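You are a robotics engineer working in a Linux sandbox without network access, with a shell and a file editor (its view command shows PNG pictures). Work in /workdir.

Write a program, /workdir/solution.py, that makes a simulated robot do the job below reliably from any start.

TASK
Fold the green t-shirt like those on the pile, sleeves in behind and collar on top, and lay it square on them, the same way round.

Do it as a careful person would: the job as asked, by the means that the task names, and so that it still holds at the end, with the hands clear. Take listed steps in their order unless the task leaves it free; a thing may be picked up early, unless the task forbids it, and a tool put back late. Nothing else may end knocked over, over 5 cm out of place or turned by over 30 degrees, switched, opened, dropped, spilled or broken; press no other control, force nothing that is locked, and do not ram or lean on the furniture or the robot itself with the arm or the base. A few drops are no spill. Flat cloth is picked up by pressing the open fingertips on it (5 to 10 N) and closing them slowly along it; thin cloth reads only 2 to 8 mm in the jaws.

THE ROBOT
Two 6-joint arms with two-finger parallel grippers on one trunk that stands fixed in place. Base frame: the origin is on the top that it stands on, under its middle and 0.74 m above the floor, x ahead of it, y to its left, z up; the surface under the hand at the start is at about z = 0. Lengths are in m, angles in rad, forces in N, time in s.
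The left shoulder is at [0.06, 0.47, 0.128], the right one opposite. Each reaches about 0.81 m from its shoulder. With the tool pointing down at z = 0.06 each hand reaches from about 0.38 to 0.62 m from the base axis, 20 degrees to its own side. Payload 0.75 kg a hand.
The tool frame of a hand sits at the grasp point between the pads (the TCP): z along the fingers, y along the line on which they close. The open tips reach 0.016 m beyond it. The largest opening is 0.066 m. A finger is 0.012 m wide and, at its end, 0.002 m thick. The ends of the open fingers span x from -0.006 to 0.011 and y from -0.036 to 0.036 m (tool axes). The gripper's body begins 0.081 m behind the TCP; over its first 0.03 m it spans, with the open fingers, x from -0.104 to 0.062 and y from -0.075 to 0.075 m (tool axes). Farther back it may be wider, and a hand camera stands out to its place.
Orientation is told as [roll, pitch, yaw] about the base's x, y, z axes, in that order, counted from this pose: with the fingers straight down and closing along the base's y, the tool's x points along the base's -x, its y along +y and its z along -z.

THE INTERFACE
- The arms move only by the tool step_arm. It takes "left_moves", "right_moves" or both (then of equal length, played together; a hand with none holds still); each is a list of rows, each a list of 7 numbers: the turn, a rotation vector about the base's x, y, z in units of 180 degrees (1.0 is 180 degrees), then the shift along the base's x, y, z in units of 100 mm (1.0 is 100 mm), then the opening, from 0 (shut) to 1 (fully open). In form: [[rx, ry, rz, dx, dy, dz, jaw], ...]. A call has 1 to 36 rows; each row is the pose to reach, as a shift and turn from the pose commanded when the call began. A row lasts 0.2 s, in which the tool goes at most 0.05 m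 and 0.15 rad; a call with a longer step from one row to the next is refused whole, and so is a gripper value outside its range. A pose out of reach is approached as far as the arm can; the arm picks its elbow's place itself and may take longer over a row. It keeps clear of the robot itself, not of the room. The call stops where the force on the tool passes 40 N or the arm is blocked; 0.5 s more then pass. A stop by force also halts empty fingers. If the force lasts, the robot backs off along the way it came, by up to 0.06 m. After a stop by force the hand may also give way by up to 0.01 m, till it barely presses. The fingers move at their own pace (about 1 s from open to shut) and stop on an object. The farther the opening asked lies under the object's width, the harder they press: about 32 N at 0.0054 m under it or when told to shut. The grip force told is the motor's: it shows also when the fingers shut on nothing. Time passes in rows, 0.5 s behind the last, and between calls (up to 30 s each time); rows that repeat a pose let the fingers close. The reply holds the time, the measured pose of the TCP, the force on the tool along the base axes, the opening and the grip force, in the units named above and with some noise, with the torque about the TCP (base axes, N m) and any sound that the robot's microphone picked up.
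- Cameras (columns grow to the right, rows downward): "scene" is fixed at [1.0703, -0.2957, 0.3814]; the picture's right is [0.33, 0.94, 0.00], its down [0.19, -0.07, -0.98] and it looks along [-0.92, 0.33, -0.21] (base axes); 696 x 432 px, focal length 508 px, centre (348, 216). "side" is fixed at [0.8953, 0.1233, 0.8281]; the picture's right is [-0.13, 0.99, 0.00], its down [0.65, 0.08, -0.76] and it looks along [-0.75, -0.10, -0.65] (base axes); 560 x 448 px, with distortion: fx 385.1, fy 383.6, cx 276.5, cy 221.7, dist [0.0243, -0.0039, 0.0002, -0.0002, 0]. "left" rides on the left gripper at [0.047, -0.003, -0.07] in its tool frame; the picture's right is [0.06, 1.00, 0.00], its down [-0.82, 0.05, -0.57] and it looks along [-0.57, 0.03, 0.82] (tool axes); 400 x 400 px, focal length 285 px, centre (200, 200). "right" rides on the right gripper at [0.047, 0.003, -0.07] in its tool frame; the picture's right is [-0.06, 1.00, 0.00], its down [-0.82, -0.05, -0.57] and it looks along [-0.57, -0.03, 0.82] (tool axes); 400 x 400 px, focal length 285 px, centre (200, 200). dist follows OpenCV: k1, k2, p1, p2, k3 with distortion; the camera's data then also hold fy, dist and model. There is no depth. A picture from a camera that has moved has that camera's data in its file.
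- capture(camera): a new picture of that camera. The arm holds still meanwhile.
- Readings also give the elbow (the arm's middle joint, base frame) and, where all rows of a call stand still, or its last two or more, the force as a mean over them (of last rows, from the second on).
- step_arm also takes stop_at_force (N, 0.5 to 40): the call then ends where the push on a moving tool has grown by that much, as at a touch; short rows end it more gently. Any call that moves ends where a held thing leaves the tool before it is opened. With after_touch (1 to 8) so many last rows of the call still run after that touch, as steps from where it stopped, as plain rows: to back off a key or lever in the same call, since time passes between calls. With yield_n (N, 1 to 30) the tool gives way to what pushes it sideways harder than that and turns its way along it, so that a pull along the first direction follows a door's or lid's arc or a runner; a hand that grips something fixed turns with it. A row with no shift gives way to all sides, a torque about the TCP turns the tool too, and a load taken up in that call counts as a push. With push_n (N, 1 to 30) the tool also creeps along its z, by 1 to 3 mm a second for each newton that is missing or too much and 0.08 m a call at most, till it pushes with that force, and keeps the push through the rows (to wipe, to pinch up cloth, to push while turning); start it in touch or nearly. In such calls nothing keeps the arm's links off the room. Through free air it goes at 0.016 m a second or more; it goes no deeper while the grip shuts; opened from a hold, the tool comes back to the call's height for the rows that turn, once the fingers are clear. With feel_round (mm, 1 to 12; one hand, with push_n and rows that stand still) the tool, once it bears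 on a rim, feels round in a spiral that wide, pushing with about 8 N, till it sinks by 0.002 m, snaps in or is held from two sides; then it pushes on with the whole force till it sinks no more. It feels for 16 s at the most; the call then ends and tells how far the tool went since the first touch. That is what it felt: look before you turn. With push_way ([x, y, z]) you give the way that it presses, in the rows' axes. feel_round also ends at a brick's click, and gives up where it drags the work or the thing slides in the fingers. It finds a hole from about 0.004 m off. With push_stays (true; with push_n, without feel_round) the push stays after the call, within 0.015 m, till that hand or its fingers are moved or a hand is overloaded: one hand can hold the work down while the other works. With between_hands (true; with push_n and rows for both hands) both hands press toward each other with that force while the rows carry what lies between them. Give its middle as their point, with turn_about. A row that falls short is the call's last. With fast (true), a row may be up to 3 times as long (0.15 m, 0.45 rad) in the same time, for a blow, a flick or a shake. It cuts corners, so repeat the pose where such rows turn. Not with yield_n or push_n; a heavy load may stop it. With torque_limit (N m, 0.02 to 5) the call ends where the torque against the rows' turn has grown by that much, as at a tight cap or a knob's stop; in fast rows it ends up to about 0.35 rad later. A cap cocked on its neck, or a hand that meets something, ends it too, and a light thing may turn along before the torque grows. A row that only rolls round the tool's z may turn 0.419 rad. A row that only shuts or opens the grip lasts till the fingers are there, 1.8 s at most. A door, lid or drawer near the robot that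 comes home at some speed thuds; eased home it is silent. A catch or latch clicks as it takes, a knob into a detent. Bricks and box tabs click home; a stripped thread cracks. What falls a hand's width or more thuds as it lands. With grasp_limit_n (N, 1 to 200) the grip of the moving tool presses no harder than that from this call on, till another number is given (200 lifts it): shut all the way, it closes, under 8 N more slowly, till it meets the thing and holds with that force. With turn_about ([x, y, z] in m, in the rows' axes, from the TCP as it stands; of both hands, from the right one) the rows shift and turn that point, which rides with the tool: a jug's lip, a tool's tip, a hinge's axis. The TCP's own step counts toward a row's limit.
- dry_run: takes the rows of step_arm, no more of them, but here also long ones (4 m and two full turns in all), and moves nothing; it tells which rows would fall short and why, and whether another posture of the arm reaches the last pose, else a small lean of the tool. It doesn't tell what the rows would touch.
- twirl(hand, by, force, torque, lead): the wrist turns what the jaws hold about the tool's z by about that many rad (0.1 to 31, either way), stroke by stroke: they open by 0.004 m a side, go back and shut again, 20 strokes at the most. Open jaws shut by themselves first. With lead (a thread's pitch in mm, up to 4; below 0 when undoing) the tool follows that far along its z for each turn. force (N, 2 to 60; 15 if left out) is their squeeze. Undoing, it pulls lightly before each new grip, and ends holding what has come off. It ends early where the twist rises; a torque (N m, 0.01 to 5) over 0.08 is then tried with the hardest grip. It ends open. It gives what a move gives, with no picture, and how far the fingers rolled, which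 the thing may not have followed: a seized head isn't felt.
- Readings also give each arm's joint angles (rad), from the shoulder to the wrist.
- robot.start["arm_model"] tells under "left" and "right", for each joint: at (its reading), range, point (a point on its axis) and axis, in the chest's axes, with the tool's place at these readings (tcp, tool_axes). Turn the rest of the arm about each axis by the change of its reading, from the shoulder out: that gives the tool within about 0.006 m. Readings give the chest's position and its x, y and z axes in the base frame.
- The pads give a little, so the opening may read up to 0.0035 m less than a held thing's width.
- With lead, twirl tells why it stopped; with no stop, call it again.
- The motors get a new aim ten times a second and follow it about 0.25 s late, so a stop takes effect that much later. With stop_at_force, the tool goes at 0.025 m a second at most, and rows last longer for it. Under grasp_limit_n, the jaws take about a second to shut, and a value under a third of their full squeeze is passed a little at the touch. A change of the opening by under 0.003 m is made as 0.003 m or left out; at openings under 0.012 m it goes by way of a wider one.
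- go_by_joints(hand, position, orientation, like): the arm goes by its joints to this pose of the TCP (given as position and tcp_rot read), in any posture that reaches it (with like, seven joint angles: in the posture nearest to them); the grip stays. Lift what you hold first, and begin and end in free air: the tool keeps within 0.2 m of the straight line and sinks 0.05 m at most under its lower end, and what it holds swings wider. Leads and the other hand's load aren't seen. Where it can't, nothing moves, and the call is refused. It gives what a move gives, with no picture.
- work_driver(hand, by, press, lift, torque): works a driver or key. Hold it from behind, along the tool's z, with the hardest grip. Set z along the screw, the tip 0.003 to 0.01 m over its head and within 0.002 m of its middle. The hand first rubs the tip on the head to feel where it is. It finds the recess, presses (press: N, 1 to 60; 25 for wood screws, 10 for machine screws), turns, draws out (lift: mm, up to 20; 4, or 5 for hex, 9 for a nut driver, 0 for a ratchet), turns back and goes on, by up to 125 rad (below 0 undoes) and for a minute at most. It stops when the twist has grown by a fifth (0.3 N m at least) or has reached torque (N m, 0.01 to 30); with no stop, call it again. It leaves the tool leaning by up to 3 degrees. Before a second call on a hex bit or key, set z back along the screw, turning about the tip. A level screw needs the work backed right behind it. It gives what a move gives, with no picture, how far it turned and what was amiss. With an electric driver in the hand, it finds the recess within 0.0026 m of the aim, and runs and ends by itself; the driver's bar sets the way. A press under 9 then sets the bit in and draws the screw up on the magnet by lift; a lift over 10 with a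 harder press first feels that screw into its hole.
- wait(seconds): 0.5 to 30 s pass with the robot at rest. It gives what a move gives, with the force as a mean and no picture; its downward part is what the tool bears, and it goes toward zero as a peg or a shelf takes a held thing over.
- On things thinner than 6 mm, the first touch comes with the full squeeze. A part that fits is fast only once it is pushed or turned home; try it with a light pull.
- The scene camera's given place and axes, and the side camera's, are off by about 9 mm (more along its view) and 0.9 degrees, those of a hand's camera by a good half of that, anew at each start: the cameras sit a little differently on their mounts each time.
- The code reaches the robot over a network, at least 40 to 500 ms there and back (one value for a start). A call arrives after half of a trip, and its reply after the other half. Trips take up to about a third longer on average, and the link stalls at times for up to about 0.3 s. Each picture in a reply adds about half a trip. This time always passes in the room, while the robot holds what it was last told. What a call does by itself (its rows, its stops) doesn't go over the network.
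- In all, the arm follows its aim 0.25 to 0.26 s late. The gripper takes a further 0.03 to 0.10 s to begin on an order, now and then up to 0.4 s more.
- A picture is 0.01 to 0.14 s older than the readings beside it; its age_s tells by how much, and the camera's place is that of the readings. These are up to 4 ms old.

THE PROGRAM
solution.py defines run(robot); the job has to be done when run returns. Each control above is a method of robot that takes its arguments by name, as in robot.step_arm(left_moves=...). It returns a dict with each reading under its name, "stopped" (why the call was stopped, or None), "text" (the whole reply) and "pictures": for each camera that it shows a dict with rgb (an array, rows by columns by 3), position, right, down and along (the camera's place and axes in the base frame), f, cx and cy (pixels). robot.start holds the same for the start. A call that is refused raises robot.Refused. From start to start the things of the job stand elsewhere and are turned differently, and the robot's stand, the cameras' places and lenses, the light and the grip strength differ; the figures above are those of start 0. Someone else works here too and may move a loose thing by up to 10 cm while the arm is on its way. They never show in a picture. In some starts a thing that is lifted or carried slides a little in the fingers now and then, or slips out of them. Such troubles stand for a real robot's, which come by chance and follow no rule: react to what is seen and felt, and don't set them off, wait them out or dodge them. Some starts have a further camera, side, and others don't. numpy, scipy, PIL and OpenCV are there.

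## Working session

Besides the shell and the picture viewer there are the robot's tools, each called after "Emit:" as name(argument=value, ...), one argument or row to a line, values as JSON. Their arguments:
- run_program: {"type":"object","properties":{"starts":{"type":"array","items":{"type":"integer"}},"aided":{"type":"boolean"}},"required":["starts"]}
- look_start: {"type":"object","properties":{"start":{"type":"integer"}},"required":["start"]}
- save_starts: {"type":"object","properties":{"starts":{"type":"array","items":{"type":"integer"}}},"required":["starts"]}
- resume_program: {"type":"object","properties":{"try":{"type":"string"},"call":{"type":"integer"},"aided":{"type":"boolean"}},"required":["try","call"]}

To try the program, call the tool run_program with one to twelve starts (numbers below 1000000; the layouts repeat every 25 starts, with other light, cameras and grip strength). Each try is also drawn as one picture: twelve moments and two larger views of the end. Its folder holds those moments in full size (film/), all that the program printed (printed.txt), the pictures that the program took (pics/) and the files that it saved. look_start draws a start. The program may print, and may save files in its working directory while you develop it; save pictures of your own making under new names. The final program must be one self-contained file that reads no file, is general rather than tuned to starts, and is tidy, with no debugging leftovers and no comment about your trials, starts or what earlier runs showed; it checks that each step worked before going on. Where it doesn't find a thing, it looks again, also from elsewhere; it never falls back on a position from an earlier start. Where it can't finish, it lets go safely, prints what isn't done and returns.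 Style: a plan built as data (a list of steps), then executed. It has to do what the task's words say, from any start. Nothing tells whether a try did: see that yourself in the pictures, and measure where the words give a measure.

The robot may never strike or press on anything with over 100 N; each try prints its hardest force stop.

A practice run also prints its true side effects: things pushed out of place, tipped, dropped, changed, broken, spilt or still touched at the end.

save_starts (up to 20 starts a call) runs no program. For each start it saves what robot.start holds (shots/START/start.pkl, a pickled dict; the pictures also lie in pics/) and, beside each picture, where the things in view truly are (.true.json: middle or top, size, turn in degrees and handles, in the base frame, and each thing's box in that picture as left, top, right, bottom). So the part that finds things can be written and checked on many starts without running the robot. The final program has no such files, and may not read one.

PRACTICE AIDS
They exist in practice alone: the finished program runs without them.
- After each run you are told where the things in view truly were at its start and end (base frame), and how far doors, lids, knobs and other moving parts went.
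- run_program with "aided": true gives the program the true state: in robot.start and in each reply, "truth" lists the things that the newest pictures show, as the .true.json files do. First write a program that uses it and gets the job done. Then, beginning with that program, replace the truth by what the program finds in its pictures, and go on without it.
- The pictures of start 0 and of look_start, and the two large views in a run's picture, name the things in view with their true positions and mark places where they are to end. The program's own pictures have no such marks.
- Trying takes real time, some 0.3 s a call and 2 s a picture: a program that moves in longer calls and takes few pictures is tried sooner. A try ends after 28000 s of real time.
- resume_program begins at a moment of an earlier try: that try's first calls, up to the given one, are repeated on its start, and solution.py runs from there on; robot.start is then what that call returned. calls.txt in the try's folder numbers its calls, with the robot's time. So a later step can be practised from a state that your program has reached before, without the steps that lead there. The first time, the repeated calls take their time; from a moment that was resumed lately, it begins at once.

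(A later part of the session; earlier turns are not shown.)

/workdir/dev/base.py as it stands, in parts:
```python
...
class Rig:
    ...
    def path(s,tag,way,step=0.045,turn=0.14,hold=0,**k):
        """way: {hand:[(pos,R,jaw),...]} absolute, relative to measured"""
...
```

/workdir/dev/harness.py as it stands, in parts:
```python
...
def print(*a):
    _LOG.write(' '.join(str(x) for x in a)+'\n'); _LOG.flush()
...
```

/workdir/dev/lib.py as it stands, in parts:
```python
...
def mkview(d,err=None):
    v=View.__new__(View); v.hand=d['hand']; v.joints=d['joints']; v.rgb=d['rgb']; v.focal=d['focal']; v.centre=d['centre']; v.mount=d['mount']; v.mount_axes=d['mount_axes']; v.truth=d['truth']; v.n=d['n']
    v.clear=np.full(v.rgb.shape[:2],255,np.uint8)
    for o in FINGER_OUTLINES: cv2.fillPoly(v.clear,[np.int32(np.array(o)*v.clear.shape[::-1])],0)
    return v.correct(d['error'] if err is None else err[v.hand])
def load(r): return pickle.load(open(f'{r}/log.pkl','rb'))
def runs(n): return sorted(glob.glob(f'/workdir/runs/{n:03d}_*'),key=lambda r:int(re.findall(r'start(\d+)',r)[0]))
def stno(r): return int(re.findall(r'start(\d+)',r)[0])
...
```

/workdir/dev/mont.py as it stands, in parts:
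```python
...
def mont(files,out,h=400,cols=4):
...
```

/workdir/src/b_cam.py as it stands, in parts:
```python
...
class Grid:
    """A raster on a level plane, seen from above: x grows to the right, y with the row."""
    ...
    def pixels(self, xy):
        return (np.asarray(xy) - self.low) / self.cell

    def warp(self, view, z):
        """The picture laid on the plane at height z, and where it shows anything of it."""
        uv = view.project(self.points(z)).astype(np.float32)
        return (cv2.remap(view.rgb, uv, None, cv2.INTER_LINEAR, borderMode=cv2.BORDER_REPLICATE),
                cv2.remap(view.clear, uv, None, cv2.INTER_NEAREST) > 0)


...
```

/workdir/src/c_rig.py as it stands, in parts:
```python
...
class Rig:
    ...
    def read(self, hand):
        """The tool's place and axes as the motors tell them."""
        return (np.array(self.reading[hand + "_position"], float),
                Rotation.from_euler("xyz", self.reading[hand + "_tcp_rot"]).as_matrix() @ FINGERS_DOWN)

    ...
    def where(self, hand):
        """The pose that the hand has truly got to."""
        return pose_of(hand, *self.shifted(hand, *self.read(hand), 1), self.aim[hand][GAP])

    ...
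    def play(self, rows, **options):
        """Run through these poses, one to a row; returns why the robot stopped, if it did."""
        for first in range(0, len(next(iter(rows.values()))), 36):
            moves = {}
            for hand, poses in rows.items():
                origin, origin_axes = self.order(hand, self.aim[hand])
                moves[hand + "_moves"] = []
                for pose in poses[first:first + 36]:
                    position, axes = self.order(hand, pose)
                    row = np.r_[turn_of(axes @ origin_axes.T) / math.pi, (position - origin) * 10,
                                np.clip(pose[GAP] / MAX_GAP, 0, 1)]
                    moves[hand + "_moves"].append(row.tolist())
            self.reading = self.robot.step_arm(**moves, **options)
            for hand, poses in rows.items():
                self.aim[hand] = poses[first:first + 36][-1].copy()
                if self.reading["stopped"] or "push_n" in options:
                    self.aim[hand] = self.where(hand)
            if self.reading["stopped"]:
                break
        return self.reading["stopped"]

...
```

Emit:
run_program(
  starts=[0,1,2,4,7,9,11,13],
  aided=true,
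)

```text
start 0: the program ran to its end; ended at 134 s after 75 calls; force stops 0; side effects: none; picture: runs/006_start0/film.png
truly, at the start (base frame, m): green t-shirt middle [0.274, -0.116, 0.029], its own corners (two of the hem, then the upper outer ends) [[0.322, -0.105, 0.001], [0.274, -0.103, 0.001], [0.22, -0.038, 0.002], [0.294, -0.217, 0.005]], the middle of its top edge [0.223, -0.139, 0.002], 22% lying open; folded t-shirt middle [0.307, 0.483, 0.031], turned 91.0 degrees; folded t-shirt middle [0.309, 0.48, 0.01], turned 89.0 degrees
truly, at the end (base frame, m): green t-shirt middle [0.172, -0.074, 0.011], its own corners (two of the hem, then the upper outer ends) [[0.127, -0.268, 0.037], [0.283, -0.127, 0.019], [0.249, 0.129, 0.011], [0.061, -0.051, 0.008]], the middle of its top edge [0.111, 0.055, 0.043], 50% lying open

start 1: the program ran to its end; ended at 134 s after 74 calls; force stops 0; side effects: none; picture: runs/006_start1/film.png
truly, at the start (base frame, m): green t-shirt middle [0.286, -0.086, 0.029], its own corners (two of the hem, then the upper outer ends) [[0.332, -0.066, 0.001], [0.284, -0.074, 0.001], [0.219, -0.019, 0.002], [0.325, -0.181, 0.005]], the middle of its top edge [0.24, -0.118, 0.002], 22% lying open
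truly, at the end (base frame, m): green t-shirt middle [0.351, -0.173, 0.014], its own corners (two of the hem, then the upper outer ends) [[0.128, -0.262, 0.004], [0.304, -0.259, 0.002], [0.444, -0.213, 0.003], [0.39, -0.124, 0.039]], the middle of its top edge [0.461, -0.196, 0.011], 37% lying open

start 2: the program ran to its end; ended at 136 s after 74 calls; force stops 0; side effects: none; picture: runs/006_start2/film.png
truly, at the start (base frame, m): green t-shirt middle [0.357, 0.249, 0.029], its own corners (two of the hem, then the upper outer ends) [[0.307, 0.249, 0.001], [0.354, 0.237, 0.001], [0.391, 0.161, 0.002], [0.36, 0.352, 0.005]], the middle of its top edge [0.412, 0.26, 0.002], 21% lying open; folded t-shirt middle [0.293, -0.383, 0.031], turned -89.0 degrees; folded t-shirt middle [0.291, -0.38, 0.01], turned -91.0 degrees
truly, at the end (base frame, m): green t-shirt middle [0.255, 0.009, 0.021], its own corners (two of the hem, then the upper outer ends) [[0.185, -0.047, 0.022], [0.248, 0.102, 0.01], [0.202, 0.038, 0.002], [0.188, -0.106, 0.007]], the middle of its top edge [0.284, -0.093, 0.046], 28% lying open

start 4: the program ran to its end; ended at 153 s after 74 calls; force stops 0; side effects: none; picture: runs/006_start4/film.png
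truly, at the start (base frame, m): green t-shirt middle [0.434, -0.159, 0.029], its own corners (two of the hem, then the upper outer ends) [[0.481, -0.144, 0.001], [0.433, -0.147, 0.001], [0.374, -0.087, 0.002], [0.464, -0.258, 0.005]], the middle of its top edge [0.385, -0.187, 0.002], 22% lying open
truly, at the end (base frame, m): green t-shirt middle [0.211, 0.036, 0.007], its own corners (two of the hem, then the upper outer ends) [[0.104, -0.223, 0.005], [0.099, 0.032, 0.005], [0.132, 0.244, 0.014], [0.406, -0.099, 0.007]], the middle of its top edge [0.347, 0.154, 0.002], 71% lying open

start 7: the program ran to its end; ended at 138 s after 74 calls; force stops 0; side effects: none; picture: runs/006_start7/film.png
truly, at the start (base frame, m): green t-shirt middle [0.401, 0.183, 0.029], its own corners (two of the hem, then the upper outer ends) [[0.352, 0.193, 0.001], [0.395, 0.171, 0.001], [0.416, 0.089, 0.002], [0.426, 0.283, 0.005]], the middle of its top edge [0.457, 0.182, 0.002], 22% lying open; folded t-shirt middle [0.343, -0.433, 0.031], turned -89.0 degrees; folded t-shirt middle [0.341, -0.43, 0.01], turned -91.0 degrees
truly, at the end (base frame, m): green t-shirt middle [0.24, -0.006, 0.023], its own corners (two of the hem, then the upper outer ends) [[0.251, -0.068, 0.004], [0.224, 0.147, 0.002], [0.234, 0.012, 0.042], [0.226, -0.088, 0.023]], the middle of its top edge [0.168, -0.108, 0.036], 25% lying open

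start 9: the program ran to its end; ended at 142 s after 74 calls; force stops 0; side effects: none; picture: runs/006_start9/film.png
truly, at the start (base frame, m): green t-shirt middle [0.13, -0.055, 0.029], its own corners (two of the hem, then the upper outer ends) [[0.179, -0.063, 0.001], [0.135, -0.043, 0.001], [0.111, 0.038, 0.002], [0.11, -0.156, 0.005]], the middle of its top edge [0.074, -0.056, 0.002], 21% lying open; folded t-shirt middle [0.559, 0.407, 0.031], turned 46.0 degrees; folded t-shirt middle [0.557, 0.404, 0.01], turned 44.0 degrees
truly, at the end (base frame, m): green t-shirt middle [0.2, -0.16, 0.01], its own corners (two of the hem, then the upper outer ends) [[0.009, -0.073, 0.002], [0.07, -0.149, 0.004], [0.144, -0.292, 0.001], [0.323, 0.03, 0.012]], the middle of its top edge [0.359, -0.223, 0.002], 57% lying open

start 11: the program ran to its end; ended at 139 s after 74 calls; force stops 0; side effects: none; picture: runs/006_start11/film.png
truly, at the start (base frame, m): green t-shirt middle [0.411, -0.096, 0.029], its own corners (two of the hem, then the upper outer ends) [[0.458, -0.08, 0.001], [0.41, -0.084, 0.001], [0.35, -0.024, 0.002], [0.442, -0.195, 0.005]], the middle of its top edge [0.363, -0.125, 0.002], 21% lying open
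truly, at the end (base frame, m): green t-shirt middle [0.181, -0.065, 0.01], its own corners (two of the hem, then the upper outer ends) [[0.21, 0.045, 0.001], [0.147, 0.188, 0.002], [0.358, 0.019, 0.011], [0.068, -0.245, 0.011]], the middle of its top edge [0.245, -0.217, 0.002], 55% lying open

start 13: the program ran to its end; ended at 147 s after 74 calls; force stops 0; side effects: none; picture: runs/006_start13/film.png
truly, at the start (base frame, m): green t-shirt middle [0.167, 0.055, 0.029], its own corners (two of the hem, then the upper outer ends) [[0.134, 0.018, 0.001], [0.174, 0.044, 0.001], [0.256, 0.022, 0.002], [0.092, 0.126, 0.005]], the middle of its top edge [0.195, 0.103, 0.002], 22% lying open
truly, at the end (base frame, m): green t-shirt middle [0.155, 0.088, 0.018], its own corners (two of the hem, then the upper outer ends) [[0.094, 0.124, 0.018], [0.181, -0.042, 0.034], [0.164, -0.104, 0.035], [0.221, 0.135, 0.003]], the middle of its top edge [0.148, 0.007, 0.004], 25% lying open
```

```bash
cd /workdir; sed -n '/^[0-9]/,$p' runs/006_start4/log.txt | cut -c1-230 | sed 's/step_arm //; s/stop=None//'; cat > dev/sheet.py <<'E'
exec(open('/workdir/dev/lib.py').read())
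n=int(sys.argv[1]); skip=int(sys.argv[2]); size=int(sys.argv[3]); only=[int(a) for a in sys.argv[4:]]
rows=[]
for r in runs(n):
    if only and stno(r) not in only: continue
    fs=sorted(glob.glob(r+'/pics/*.png')); fs=[f for f in fs if not os.path.basename(f).startswith('000')][skip:]
    rows.append(fs)
m=max(len(r) for r in rows); blank=np.zeros((10,10,3),np.uint8)
mont([f for r in rows for f in r+[blank]*(m-len(r))],'/workdir/tmp/a.jpg',size,m)
E
python3 dev/sheet.py 6 28 170
```

```text
584 {'left': array([-0.013, -0.001, -0.008,  0.001, -0.017, -0.002,  0.007,  0.005,  0.   ,  0.   , -0.002, -0.003]), 'right': array([-0.01 ,  0.001, -0.001, -0.011,  0.031, -0.053, -0.002,  0.004, -0.001,  0.001, -0.002, -0.004])
  #44 [72s t=67.8] rows=19 {'fast': True}  | l [0.3467, 0.1686, 0.4867] F[-2.3, 1.7, -5.5] gap 0.066 | r [0.3424, -0.1542, 0.4916] F[-2.6, -2.7, -4.5] gap 0.066
       off(mm) l [1. 0. 5.] aim [ 0.343  0.163  0.487  0.527 -0.528 -3.714  0.066] r [2. 1. 0.] aim [ 0.343 -0.163  0.487  0.527  0.528  3.714  0.066]
   TRUTH [[0.481, -0.144, 0.001], [0.433, -0.147, 0.001], [0.374, -0.087, 0.002], [0.464, -0.258, 0.005]] [0.385, -0.187, 0.002] 0.22 0.091
pinch right [ 0.371 -0.089] 0.0
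  #47 [76s t=72.0] rows=13 {'fast': True}  | l [0.326, 0.4442, 0.2848] F[3.2, 0.5, 1.8] gap 0.066
       off(mm) l [-0.  0.  7.] aim [0.33  0.44  0.28  0.    0.    0.    0.066]
  #48 [86s t=76.0] rows=16 {'fast': True}  | r [0.3705, -0.079, 0.0203] F[-1.9, -2.0, 19.4] gap 0.0503
       off(mm) r [ 2.  1. 14.] aim [ 0.371 -0.089  0.006  0.     0.     0.553  0.05 ]
  #49 [149s t=84.0] rows=6 {}  | r [0.3775, -0.0833, 0.0205] F[1.8, -1.4, 18.5] gap 0.0081
       off(mm) r [ 9. -4. 14.] aim [ 0.371 -0.089  0.006  0.     0.     0.553  0.   ]
True
  #50 [208s t=91.2] rows=32 {'fast': True}  | r [0.4194, -0.2412, 0.1246] F[1.0, -0.5, 1.1] gap 0.0072
       off(mm) r [-2.  0.  4.] aim [ 0.42  -0.25   0.12   0.     0.     0.553  0.   ]
   TRUTH [[0.338, -0.014, 0.002], [0.382, -0.089, 0.045], [0.421, -0.242, 0.102], [0.333, -0.087, 0.001]] [0.315, -0.214, 0.013] 0.24 0.133
  #52 [225s t=93.3] rows=1 {}  | r [0.419, -0.2414, 0.1223] F[0.0, -0.9, 0.9] gap 0.066
       off(mm) r [-3. -0.  2.] aim [ 0.42  -0.25   0.12   0.     0.     0.553  0.066]
  #53 [232s t=97.2] rows=15 {'fast': True}  | l [0.3463, 0.1691, 0.4868] F[-2.8, 3.2, -5.6] gap 0.066 | r [0.342, -0.1541, 0.4915] F[-2.2, -1.8, -4.7] gap 0.066
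       off(mm) l [1. 1. 5.] aim [ 0.343  0.163  0.487  0.527 -0.528 -3.714  0.066] r [ 1.  1. -0.] aim [ 0.343 -0.163  0.487  0.527  0.528  3.714  0.066]
   TRUTH [[0.338, -0.014, 0.002], [0.39, -0.101, 0.05], [0.476, -0.246, 0.03], [0.333, -0.087, 0.001]] [0.315, -0.22, 0.013] 0.3 0.063
pinch right [ 0.345 -0.039] 0.0
  #56 [237s t=101.5] rows=13 {'fast': True}  | l [0.3264, 0.4439, 0.2846] F[2.2, 0.8, 1.4] gap 0.066
       off(mm) l [0. 0. 7.] aim [0.33  0.44  0.28  0.    0.    0.    0.066]
  #57 [244s t=105.6] rows=17 {'fast': True}  | r [0.3434, -0.0283, 0.0219] F[-1.3, -1.9, 18.3] gap 0.0499
       off(mm) r [ 1.  1. 15.] aim [ 0.345 -0.039  0.006  0.     0.     0.356  0.05 ]
  #58 [299s t=113.4] rows=6 {}  | r [0.3512, -0.0322, 0.0218] F[-2.1, -6.0, 16.2] gap 0.0083
       off(mm) r [ 9. -3. 15.] aim [ 0.345 -0.039  0.006  0.     0.     0.356  0.   ]
True
  #59 [346s t=120.2] rows=30 {'fast': True}  | r [0.4212, -0.2902, 0.2525] F[0.7, 0.3, 2.0] gap 0.0036
       off(mm) r [-1.  1.  2.] aim [ 0.42  -0.3    0.25   0.     0.     0.356  0.   ]
   TRUTH [[0.414, -0.282, 0.25], [0.366, -0.149, 0.067], [0.347, -0.02, 0.007], [0.281, -0.158, 0.031]] [0.337, -0.082, 0.013] 0.24 0.25
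  #61 [371s t=124.4] rows=15 {'fast': True}  | l [0.3475, 0.168, 0.4872] F[0.3, -0.3, 1.1] gap 0.066
       off(mm) l [ 2. -0.  5.] aim [ 0.343  0.163  0.487  0.527 -0.528 -3.714  0.066]
   TRUTH [[0.414, -0.282, 0.25], [0.366, -0.149, 0.067], [0.347, -0.02, 0.007], [0.281, -0.158, 0.031]] [0.337, -0.082, 0.013] 0.24 0.25
pinch left [ 0.351 -0.031] 0.0
  #63 [403s t=129.4] rows=19 {'fast': True}  | l [0.3567, -0.021, 0.0186] F[0.8, 0.1, 10.9] gap 0.0504
       off(mm) l [ 2.  1. 16.] aim [ 0.351 -0.031  0.006  0.     0.     0.351  0.05 ]
  #64 [426s t=132.5] rows=6 {}  | l [0.3553, -0.0232, 0.0179] F[2.2, -4.2, 12.6] gap 0.004
       off(mm) l [ 1. -1. 15.] aim [ 0.351 -0.031  0.006  0.     0.     0.351  0.   ]
True
  #65 [437s t=134.1] rows=18 {}  | l [0.3533, -0.0202, 0.1158] F[-2.4, 1.6, 0.2] gap 0.004 | r [0.4209, -0.2909, 0.2498] F[0.3, 0.4, 0.8] gap 0.0036
       off(mm) r [ -32.  -89. -200.] aim [ 0.45  -0.21   0.45   0.533  0.355  1.571  0.   ] l [-101. -238. -331.] aim [ 0.45   0.21   0.45   0.533 -0.355  1.571  0.   ]
   TRUTH [[0.414, -0.282, 0.249], [0.359, -0.149, 0.069], [0.345, -0.027, 0.11], [0.282, -0.157, 0.03]] [0.329, -0.065, 0.03] 0.24 0.249
  #68 [450s t=136.3] rows=15 {'stop_at_force': 7} stop=stopped in row 2 (left hand): the force on the tool changed by as much as was asked; the commanded pose now lies on the row's line, as far along as the tool got | l [
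      TEXT ["stopped in row 2 (left hand): the force on the tool changed by as much as was asked; the commanded pose now lies on the row's line, as far along as the tool got"]
       off(mm) l [-102. -382. -341.] aim [ 0.45   0.36   0.45   0.481 -0.136  1.571  0.   ] r [ -32.   55. -201.] aim [ 0.45  -0.36   0.45   0.481  0.136  1.571  0.   ]
width 0.3231236377061292
   TRUTH [[0.414, -0.287, 0.248], [0.357, -0.153, 0.065], [0.344, -0.02, 0.1], [0.282, -0.158, 0.031]] [0.33, -0.065, 0.029] 0.25 0.248
  #70 [497s t=144.4] rows=33 {}  | l [0.1613, 0.2422, 0.0425] F[1.6, -6.2, -1.2] gap 0.0038 | r [0.1415, -0.2517, 0.0391] F[0.3, 6.2, 1.4] gap 0.0034
       off(mm) l [ 20. -24.  17.] aim [ 0.141  0.259  0.03   0.179 -0.467  1.571  0.   ] r [1. 2. 6.] aim [ 0.141 -0.259  0.03   0.179  0.467  1.571  0.   ]
  #71 [510s t=147.2] rows=1 {}  | l [0.1608, 0.2407, 0.0433] F[-0.1, -0.2, 0.6] gap 0.066 | r [0.1413, -0.2544, 0.0374] F[0.4, 1.9, -0.7] gap 0.0658
       off(mm) l [ 19. -26.  18.] aim [ 0.141  0.259  0.03   0.179 -0.467  1.571  0.066] r [ 1. -1.  4.] aim [ 0.141 -0.259  0.03   0.179  0.467  1.571  0.066]
  #72 [517s t=151.7] rows=18 {'fast': True}  | l [0.3632, 0.1453, 0.4887] F[-1.2, 0.5, -0.7] gap 0.066 | r [0.3424, -0.1528, 0.4928] F[-2.5, -3.1, -5.2] gap 0.0658
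       off(mm) l [ 17. -23.   6.] aim [ 0.343  0.163  0.487  0.527 -0.528 -3.714  0.066] r [2. 3. 1.] aim [ 0.343 -0.163  0.487  0.527  0.528  3.714  0.066]
   TRUTH [[0.104, -0.223, 0.005], [0.099, 0.032, 0.005], [0.132, 0.244, 0.014], [0.406, -0.099, 0.007]] [0.347, 0.154, 0.002] 0.71 0.027
```

View /workdir/tmp/a.jpg

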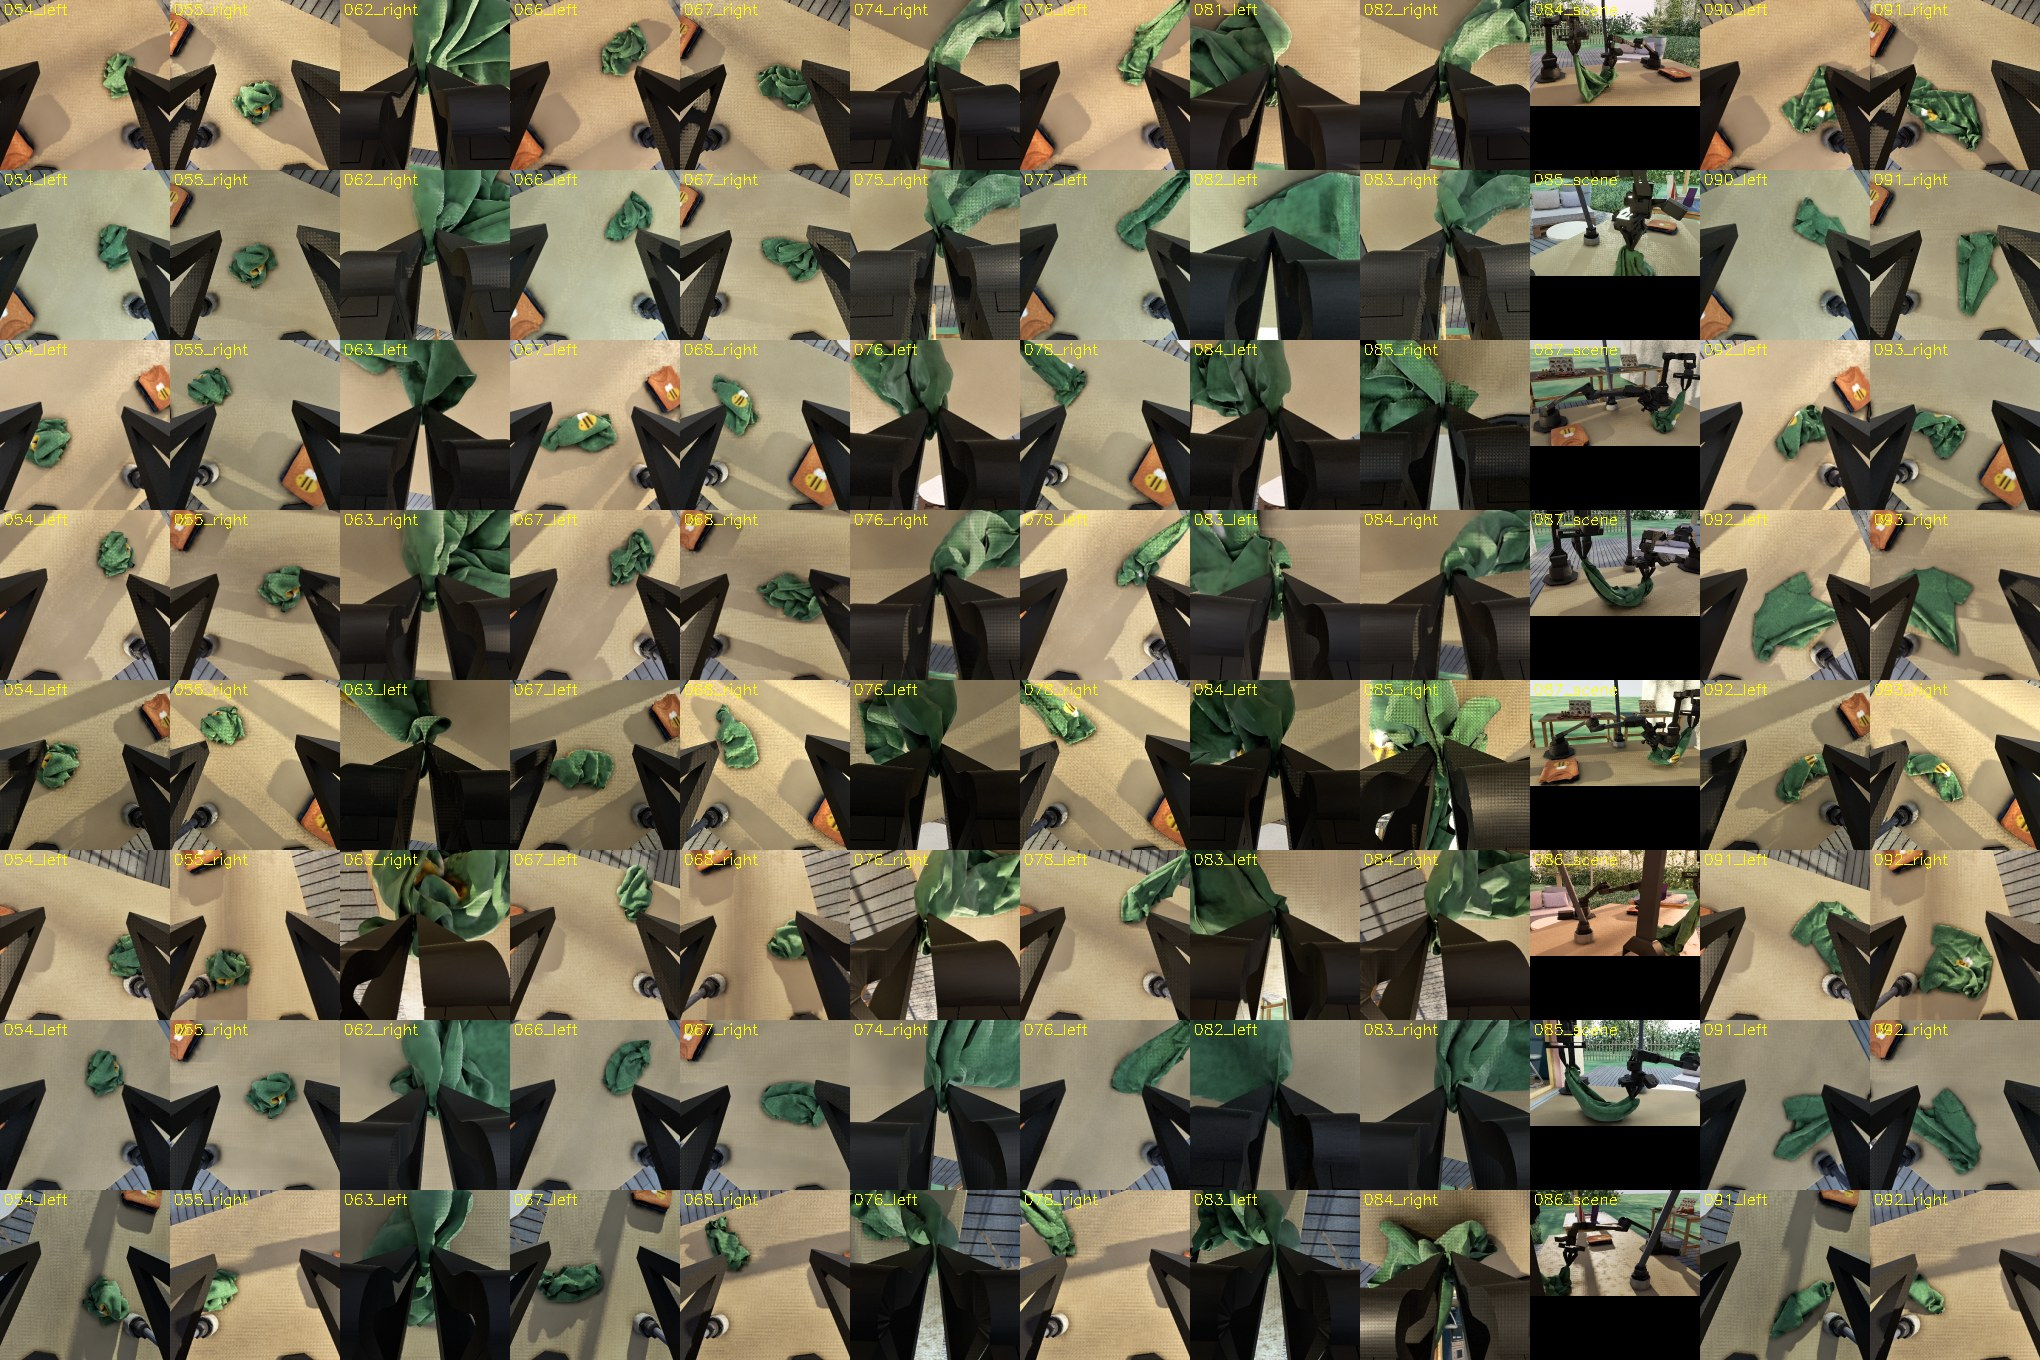

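```bash
cd /workdir; python3 - <<'E'
exec(open('/workdir/dev/lib.py').read())
D=load('runs/006_start4')
for e in D['rec']:
    if e['n'] in (65,70): print({k:v for k,v in e.items() if k not in('truth',)})
ks=set()
for r in runs(6):
    for e in load(r)['rec']: ks|=set(e)
print(ks)
E
for r in runs/006*; do echo $r; grep -A1 -E 'rows=6 ' $r/log.txt | grep '#' | cut -c1-120;  grep -B6 -A2 stop_at_force $r/log.txt | grep -v TRUTH | cut -c1-170; done 2>&1 | head -60
```

```text
{'stopped': None, 't': 134.1, 'left_position': [0.3533, -0.0202, 0.1158], 'left_tcp_rot': [0.024, -0.005, 0.363], 'left_force': [-2.4, 1.6, 0.2], 'left_torque': [-0.12, -0.1, 0.03], 'left_finger_gap': 0.004, 'left_gripper_force': 28.8, 'left_joint angles': [1.035, 1.025, 0.0, 0.269, -0.009, 1.871, 1.395], 'left_elbow': [0.207, 0.223, 0.2328], 'left hand out of reach, approached as far as the arm can': 'row 4 (row 4: the arm is stretched; short by 0.033 m and 0.0 rad)', 'right_position': [0.4209, -0.2909, 0.2498], 'right_tcp_rot': [0.019, -0.03, 0.314], 'right_force': [0.3, 0.4, 0.8], 'right_torque': [0.04, 0.07, 0.01], 'right_finger_gap': 0.0036, 'right_gripper_force': 28.4, 'right_joint angles': [0.454, 0.131, 0.0, 1.335, 0.016, 1.644, 0.14], 'right_elbow': [0.148, -0.427, 0.4181], "left joints allow a turn about the tool's z of": [4.363, -1.571], "right joints allow a turn about the tool's z of": [2.793, -3.142], 'chest position': [0.0, -0.0, 0.1279], 'chest axes': [[1.0, 0.0, 0.0], [0.0, 1.0, 0.0], [0.0, 0.0, 1.0]], 'call': 'step_arm', 'n': 65, 'args': {}, 'aim': {'right': array([ 0.45 , -0.21 ,  0.45 ,  0.533,  0.355,  1.571,  0.   ]), 'left': array([ 0.45 ,  0.21 ,  0.45 ,  0.533, -0.355,  1.571,  0.   ])}, 'where': {'left': array([ 0.349, -0.028,  0.119,  0.01 ,  0.002,  0.352,  0.   ]), 'right':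 array([ 0.418, -0.299,  0.25 , -0.   ,  0.003,  0.356,  0.   ])}}
{'stopped': None, 't': 144.4, 'left_position': [0.1613, 0.2422, 0.0425], 'left_tcp_rot': [-0.215, 0.426, 1.534], 'left_force': [1.6, -6.2, -1.2], 'left_torque': [-0.06, 0.05, -0.01], 'left_finger_gap': 0.0038, 'left_gripper_force': 27.9, 'left_joint angles': [1.169, -0.387, 0.0, 2.724, -0.066, 0.33, 2.806], 'left_elbow': [0.037, 0.524, 0.428], 'left hand out of reach, approached as far as the arm can': "row 33 (row 33: the arm would meet the robot's body; short by 0.032 m and 0.017 rad)", 'right_position': [0.1415, -0.2517, 0.0391], 'right_tcp_rot': [-0.174, -0.521, 1.567], 'right_force': [0.3, 6.2, 1.4], 'right_torque': [-0.03, 0.0, -0.01], 'right_finger_gap': 0.0034, 'right_gripper_force': 27.7, 'right_joint angles': [1.204, -0.469, 0.0, 2.829, 0.052, 0.234, -0.365], 'right_elbow': [0.03, -0.547, 0.4232], "left joints allow a turn about the tool's z of": [5.585, 0.0], "right joints allow a turn about the tool's z of": [2.618, -1.92], 'chest position': [0.0, -0.0, 0.1279], 'chest axes': [[1.0, 0.0, 0.0], [0.0, 1.0, 0.0], [0.0, 0.0, 1.0]], 'call': 'step_arm', 'n': 70, 'args': {}, 'aim': {'left': array([ 0.141,  0.259,  0.03 ,  0.179, -0.467,  1.571,  0.   ]), 'right': array([ 0.141, -0.259,  0.03 ,  0.179,  0.467,  1.571,  0.   ])}, 'where': {'left': array([ 0.16 ,  0.235,  0.047,  0.209, -0.454,  1.568,  0.   ]), 'right': array([ 0.142, -0.257,  0.036,  0.179,  0.483,  1.575,  0.   ])}}
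{'right_force', 'right_tcp_rot', 'stopped in row 2 (right hand)', 'chest axes', 'right_finger_gap', 'taken', 'right_position', 'left_gripper_force', 'chest position', 'call', 'stopped in row 31 (right hand)', 'right_elbow', 'left_position', 'n', 'args', "left joints allow a turn about the tool's z of", 'right hand out of reach, approached as far as the arm can', 'truth', 'stopped', 'right_mean force', 'aim', 'left_mean force', 'left hand out of reach, approached as far as the arm can', 'left_joint angles', 'stopped in row 4 (left hand)', 't', "right joints allow a turn about the tool's z of", 'left_tcp_rot', 'stopped in row 2 (left hand)', 'right_torque', 'left_force', 'where', 'right_joint angles', 'right_gripper_force', 'left_finger_gap', 'left_torque', 'left_elbow'}
runs/006_start0
  #49 [97s t=73.2] step_arm rows=6 {} stop=stopped in row 2 (right hand): the held thing left the tool; the commanded po
  #58 [226s t=98.0] step_arm rows=6 {} stop=None | r [0.3612, -0.0215, 0.0249] F[-1.5, -5.6, 14.5] gap 0.0034
  #64 [339s t=116.0] step_arm rows=6 {} stop=stopped in row 4 (left hand): the held thing left the tool; the commanded p
      TEXT ['stopped in row 4 (left hand): the held thing left the tool; the commanded pose is now the measured one']
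       off(mm) l [ 1. -5. 17.] aim [ 0.294 -0.048  0.006  0.     0.     0.197  0.   ]
True
  #65 [350s t=117.3] step_arm rows=21 {} stop=None | l [0.2959, -0.0595, 0.1371] F[-1.2, 2.8, -0.7] gap 0.0038 | r [0.4169, -0.2863, 0.2533] F[-0.5, 0.4, -0.7] gap 0.0031
       off(mm) r [ -29.  -87. -199.] aim [ 0.45  -0.21   0.45   0.533  0.355  1.571  0.   ] l [-154. -264. -311.] aim [ 0.45   0.21   0.45   0.533 -0.355 -1.571  0.   ]
  #68 [363s t=119.3] step_arm rows=15 {'stop_at_force': 7} stop=stopped in row 2 (left hand): the force on the tool changed by as much as was asked; the commanded pose no
      TEXT ["stopped in row 2 (left hand): the force on the tool changed by as much as was asked; the commanded pose now lies on the row's line, as far along as the tool 
       off(mm) l [-154. -408. -324.] aim [ 0.45   0.36   0.45   0.481 -0.136 -1.571  0.   ] r [ -29.   59. -201.] aim [ 0.45  -0.36   0.45   0.481  0.136  1.571  0.   ]
runs/006_start1
  #49 [107s t=73.3] step_arm rows=6 {} stop=None | r [0.2269, -0.0197, 0.0193] F[2.2, -3.9, 21.6] gap 0.0068
  #58 [270s t=100.9] step_arm rows=6 {} stop=None | r [0.3828, -0.0513, 0.0198] F[-2.0, -5.0, 18.4] gap 0.0083
  #64 [390s t=117.7] step_arm rows=6 {} stop=None | l [0.2936, -0.0791, 0.1143] F[-0.5, 1.9, 0.5] gap 0.0
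  #64 [390s t=117.7] step_arm rows=6 {} stop=None | l [0.2936, -0.0791, 0.1143] F[-0.5, 1.9, 0.5] gap 0.0
       off(mm) l [  0.   6. 106.] aim [ 0.296 -0.081  0.006 -0.001 -0.1   -1.577  0.   ]
False
  #65 [395s t=118.7] step_arm rows=20 {} stop=None | l [0.2932, -0.0783, 0.1147] F[-0.6, 1.0, 0.6] gap 0.0 | r [0.4185, -0.3034, 0.249] F[-0.8, 0.4, 0.7] gap 0.0032
       off(mm) r [ -31.  -89. -199.] aim [ 0.45  -0.21   0.45   0.533  0.355  1.571  0.   ] l [-154. -284. -338.] aim [ 0.45   0.21   0.45   0.533 -0.355 -1.571  0.   ]
  #68 [408s t=120.6] step_arm rows=15 {'stop_at_force': 7} stop=stopped in row 2 (left hand): the force on the tool changed by as much as was asked; the commanded pose no
      TEXT ["stopped in row 2 (left hand): the force on the tool changed by as much as was asked; the commanded pose now lies on the row's line, as far along as the tool 
       off(mm) l [-156. -426. -345.] aim [ 0.45   0.36   0.45   0.481 -0.136 -1.571  0.   ] r [ -30.   53. -204.] aim [ 0.45  -0.36   0.45   0.481  0.136  1.571  0.   ]
runs/006_start11
  #49 [110s t=73.9] step_arm rows=6 {} stop=None | r [0.3581, -0.0165, 0.0244] F[-1.6, -7.4, 19.4] gap 0.0068
  #58 [248s t=98.0] step_arm rows=6 {} stop=None | r [0.3565, -0.049, 0.0243] F[0.5, -2.4, 19.4] gap 0.0061
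  #64 [413s t=120.5] step_arm rows=6 {} stop=None | l [0.3597, -0.0384, 0.0243] F[-0.2, 0.6, 9.3] gap 0.0068
  #64 [413s t=120.5] step_arm rows=6 {} stop=None | l [0.3597, -0.0384, 0.0243] F[-0.2, 0.6, 9.3] gap 0.0068
       off(mm) l [ 1. -2. 15.] aim [ 0.36  -0.035  0.006 -0.149 -0.134  0.731  0.   ]
True
  #65 [424s t=122.0] step_arm rows=17 {} stop=None | l [0.3565, -0.0318, 0.1153] F[-3.1, 3.1, -1.0] gap 0.0031 | r [0.4221, -0.2902, 0.2508] F[-0.5, 0.1, 0.1] gap 0.0048
       off(mm) r [ -27.  -88. -200.] aim [ 0.45  -0.21   0.45   0.533  0.355  1.571  0.   ] l [ -92. -241. -338.] aim [ 0.45   0.21   0.45   0.533 -0.355  1.571  0.   ]
  #68 [439s t=123.9] step_arm rows=15 {'stop_at_force': 7} stop=stopped in row 2 (left hand): the force on the tool changed by as much as was asked; the commanded pose no
      TEXT ["stopped in row 2 (left hand): the force on the tool changed by as much as was asked; the commanded pose now lies on the row's line, as far along as the tool 
       off(mm) l [ -94. -386. -348.] aim [ 0.45   0.36   0.45   0.481 -0.136  1.571  0.   ] r [ -27.   57. -203.] aim [ 0.45  -0.36   0.45   0.481  0.136  1.571  0.   ]
runs/006_start13
  #49 [136s t=83.3] step_arm rows=6 {} stop=None | l [0.2626, 0.0252, 0.0208] F[-2.5, 2.3, 19.3] gap 0.008
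  #58 [307s t=112.2] step_arm rows=6 {} stop=None | l [0.2972, 0.094, 0.0243] F[0.8, 5.3, 20.7] gap 0.0065
  #64 [429s t=129.7] step_arm rows=6 {} stop=stopped in row 2 (right hand): the held thing left the tool; the commanded 
      TEXT ['stopped in row 2 (right hand): the held thing left the tool; the commanded pose is now the measured one']
       off(mm) r [ 8. -2. 18.] aim [ 0.342  0.135  0.004 -0.044  0.498  1.659  0.   ]
True
  #65 [437s t=131.2] step_arm rows=14 {} stop=None | l [0.4149, 0.3072, 0.2503] F[1.2, -0.8, 0.1] gap 0.003 | r [0.3478, 0.1396, 0.1096] F[-0.5, -0.3, -0.7] gap 0.0049
       off(mm) l [ -31.   90. -199.] aim [ 0.45   0.21   0.45   0.533 -0.355 -1.571  0.   ] r [ -99.  344. -343.] aim [ 0.45  -0.21   0.45   0.533  0.355  1.571  0.   ]
  #68 [449s t=133.5] step_arm rows=15 {'stop_at_force': 7} stop=stopped in row 2 (right hand): the force on the tool changed by as much as was asked; the commanded pose n
      TEXT ["stopped in row 2 (right hand): the force on the tool changed by as much as was asked; the commanded pose now lies on the row's line, as far along as the tool
       off(mm) l [ -30.  -55. -201.] aim [ 0.45   0.36   0.45   0.481 -0.136 -1.571  0.   ] r [-101.  488. -357.] aim [ 0.45  -0.36   0.45   0.481  0.136  1.571  0.   ]
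runs/006_start2
  #49 [124s t=72.1] step_arm rows=6 {} stop=None | l [0.3191, 0.3511, 0.0177] F[-1.3, -4.4, 24.5] gap 0.0023
  #58 [275s t=99.8] step_arm rows=6 {} stop=None | l [0.2413, 0.0287, 0.0202] F[0.6, 3.2, 18.3] gap 0.0078
  #64 [421s t=122.0] step_arm rows=6 {} stop=None | r [0.3453, 0.156, 0.0158] F[3.5, 3.1, 10.7] gap 0.0071
  #64 [421s t=122.0] step_arm rows=6 {} stop=None | r [0.3453, 0.156, 0.0158] F[3.5, 3.1, 10.7] gap 0.0071
       off(mm) r [10.  1. 13.] aim [ 0.342  0.151  0.003 -0.144  0.634  1.794  0.   ]
True
  #65 [435s t=123.4] step_arm rows=15 {} stop=None | l [0.4194, 0.3029, 0.2462] F[0.0, 0.7, -0.1] gap 0.0044 | r [0.3371, 0.1518, 0.1055] F[0.1, 1.7, 0.7] gap 0.003
       off(mm) l [ -31.   91. -205.] aim [ 0.45   0.21   0.45   0.533 -0.355 -1.571  0.   ] r [-108.  358. -345.] aim [ 0.45  -0.21   0.45   0.533  0.355  1.571  0.   ]
  #68 [446s t=124.9] step_arm rows=15 {'stop_at_force': 7} stop=stopped in row 2 (right hand): the force on the tool changed by as much as was asked; the commanded pose n
      TEXT ["stopped in row 2 (right hand): the force on the tool changed by as much as was asked; the commanded pose now lies on the row's line, as far along as the tool
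       off(mm) l [ -32.  -56. -206.] aim [ 0.45   0.36   0.45   0.481 -0.136 -1.571  0.   ] r [-108.  501. -359.] aim [ 0.45  -0.36   0.45   0.481  0.136  1.571  0.   ]
```

```bash
cd /workdir; cat >> dev/lib.py <<'E'
def ortho(V,G=None,z=0.005,truth=True,flip=True):
    G=G or Grid((0.0,-0.42),(0.76,0.42),0.0015)
    acc=np.zeros(G.shape+(3,)); w=np.zeros(G.shape)
    for v in V:
        c,s=G.warp(v,z); d=cv2.distanceTransform(np.uint8(s),cv2.DIST_L2,3).clip(0,60)**4
        d=d*np.where(c.max(-1)<25,0.01,1)
        acc+=c*d[...,None]; w+=d
    im=(acc/np.maximum(w,1e-9)[...,None]).astype(np.uint8)[...,::-1].copy()
    t=[x for x in (V[-1].truth or []) if 'green' in x['name']]
    if t and truth:
        for k,p in enumerate(t[0]['own_corners']+[t[0]['neck']]):
            cv2.circle(im,np.int32(G.pixels(p[:2])),4,[(255,0,0),(255,128,0),(0,0,255),(255,0,255),(0,255,255)][k],-1)
    return im,G
def show(im): return cv2.rotate(im[::-1],cv2.ROTATE_90_COUNTERCLOCKWISE).copy()  # x up, y left
E
cat > dev/t6.py <<'E'
exec(open('/workdir/dev/lib.py').read())
ims=[]
for r in runs(6):
    if stno(r) in (0,4,9,11):
        D=load(r); V=[mkview(d) for d in D['views'][-2:]]
        ims.append(show(ortho(V,Grid((-0.05,-0.35),(0.5,0.3),0.001))[0]))
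mont(ims,'tmp/a.jpg',650,2)
E
python3 dev/t6.py
```

```text
(no output)
```

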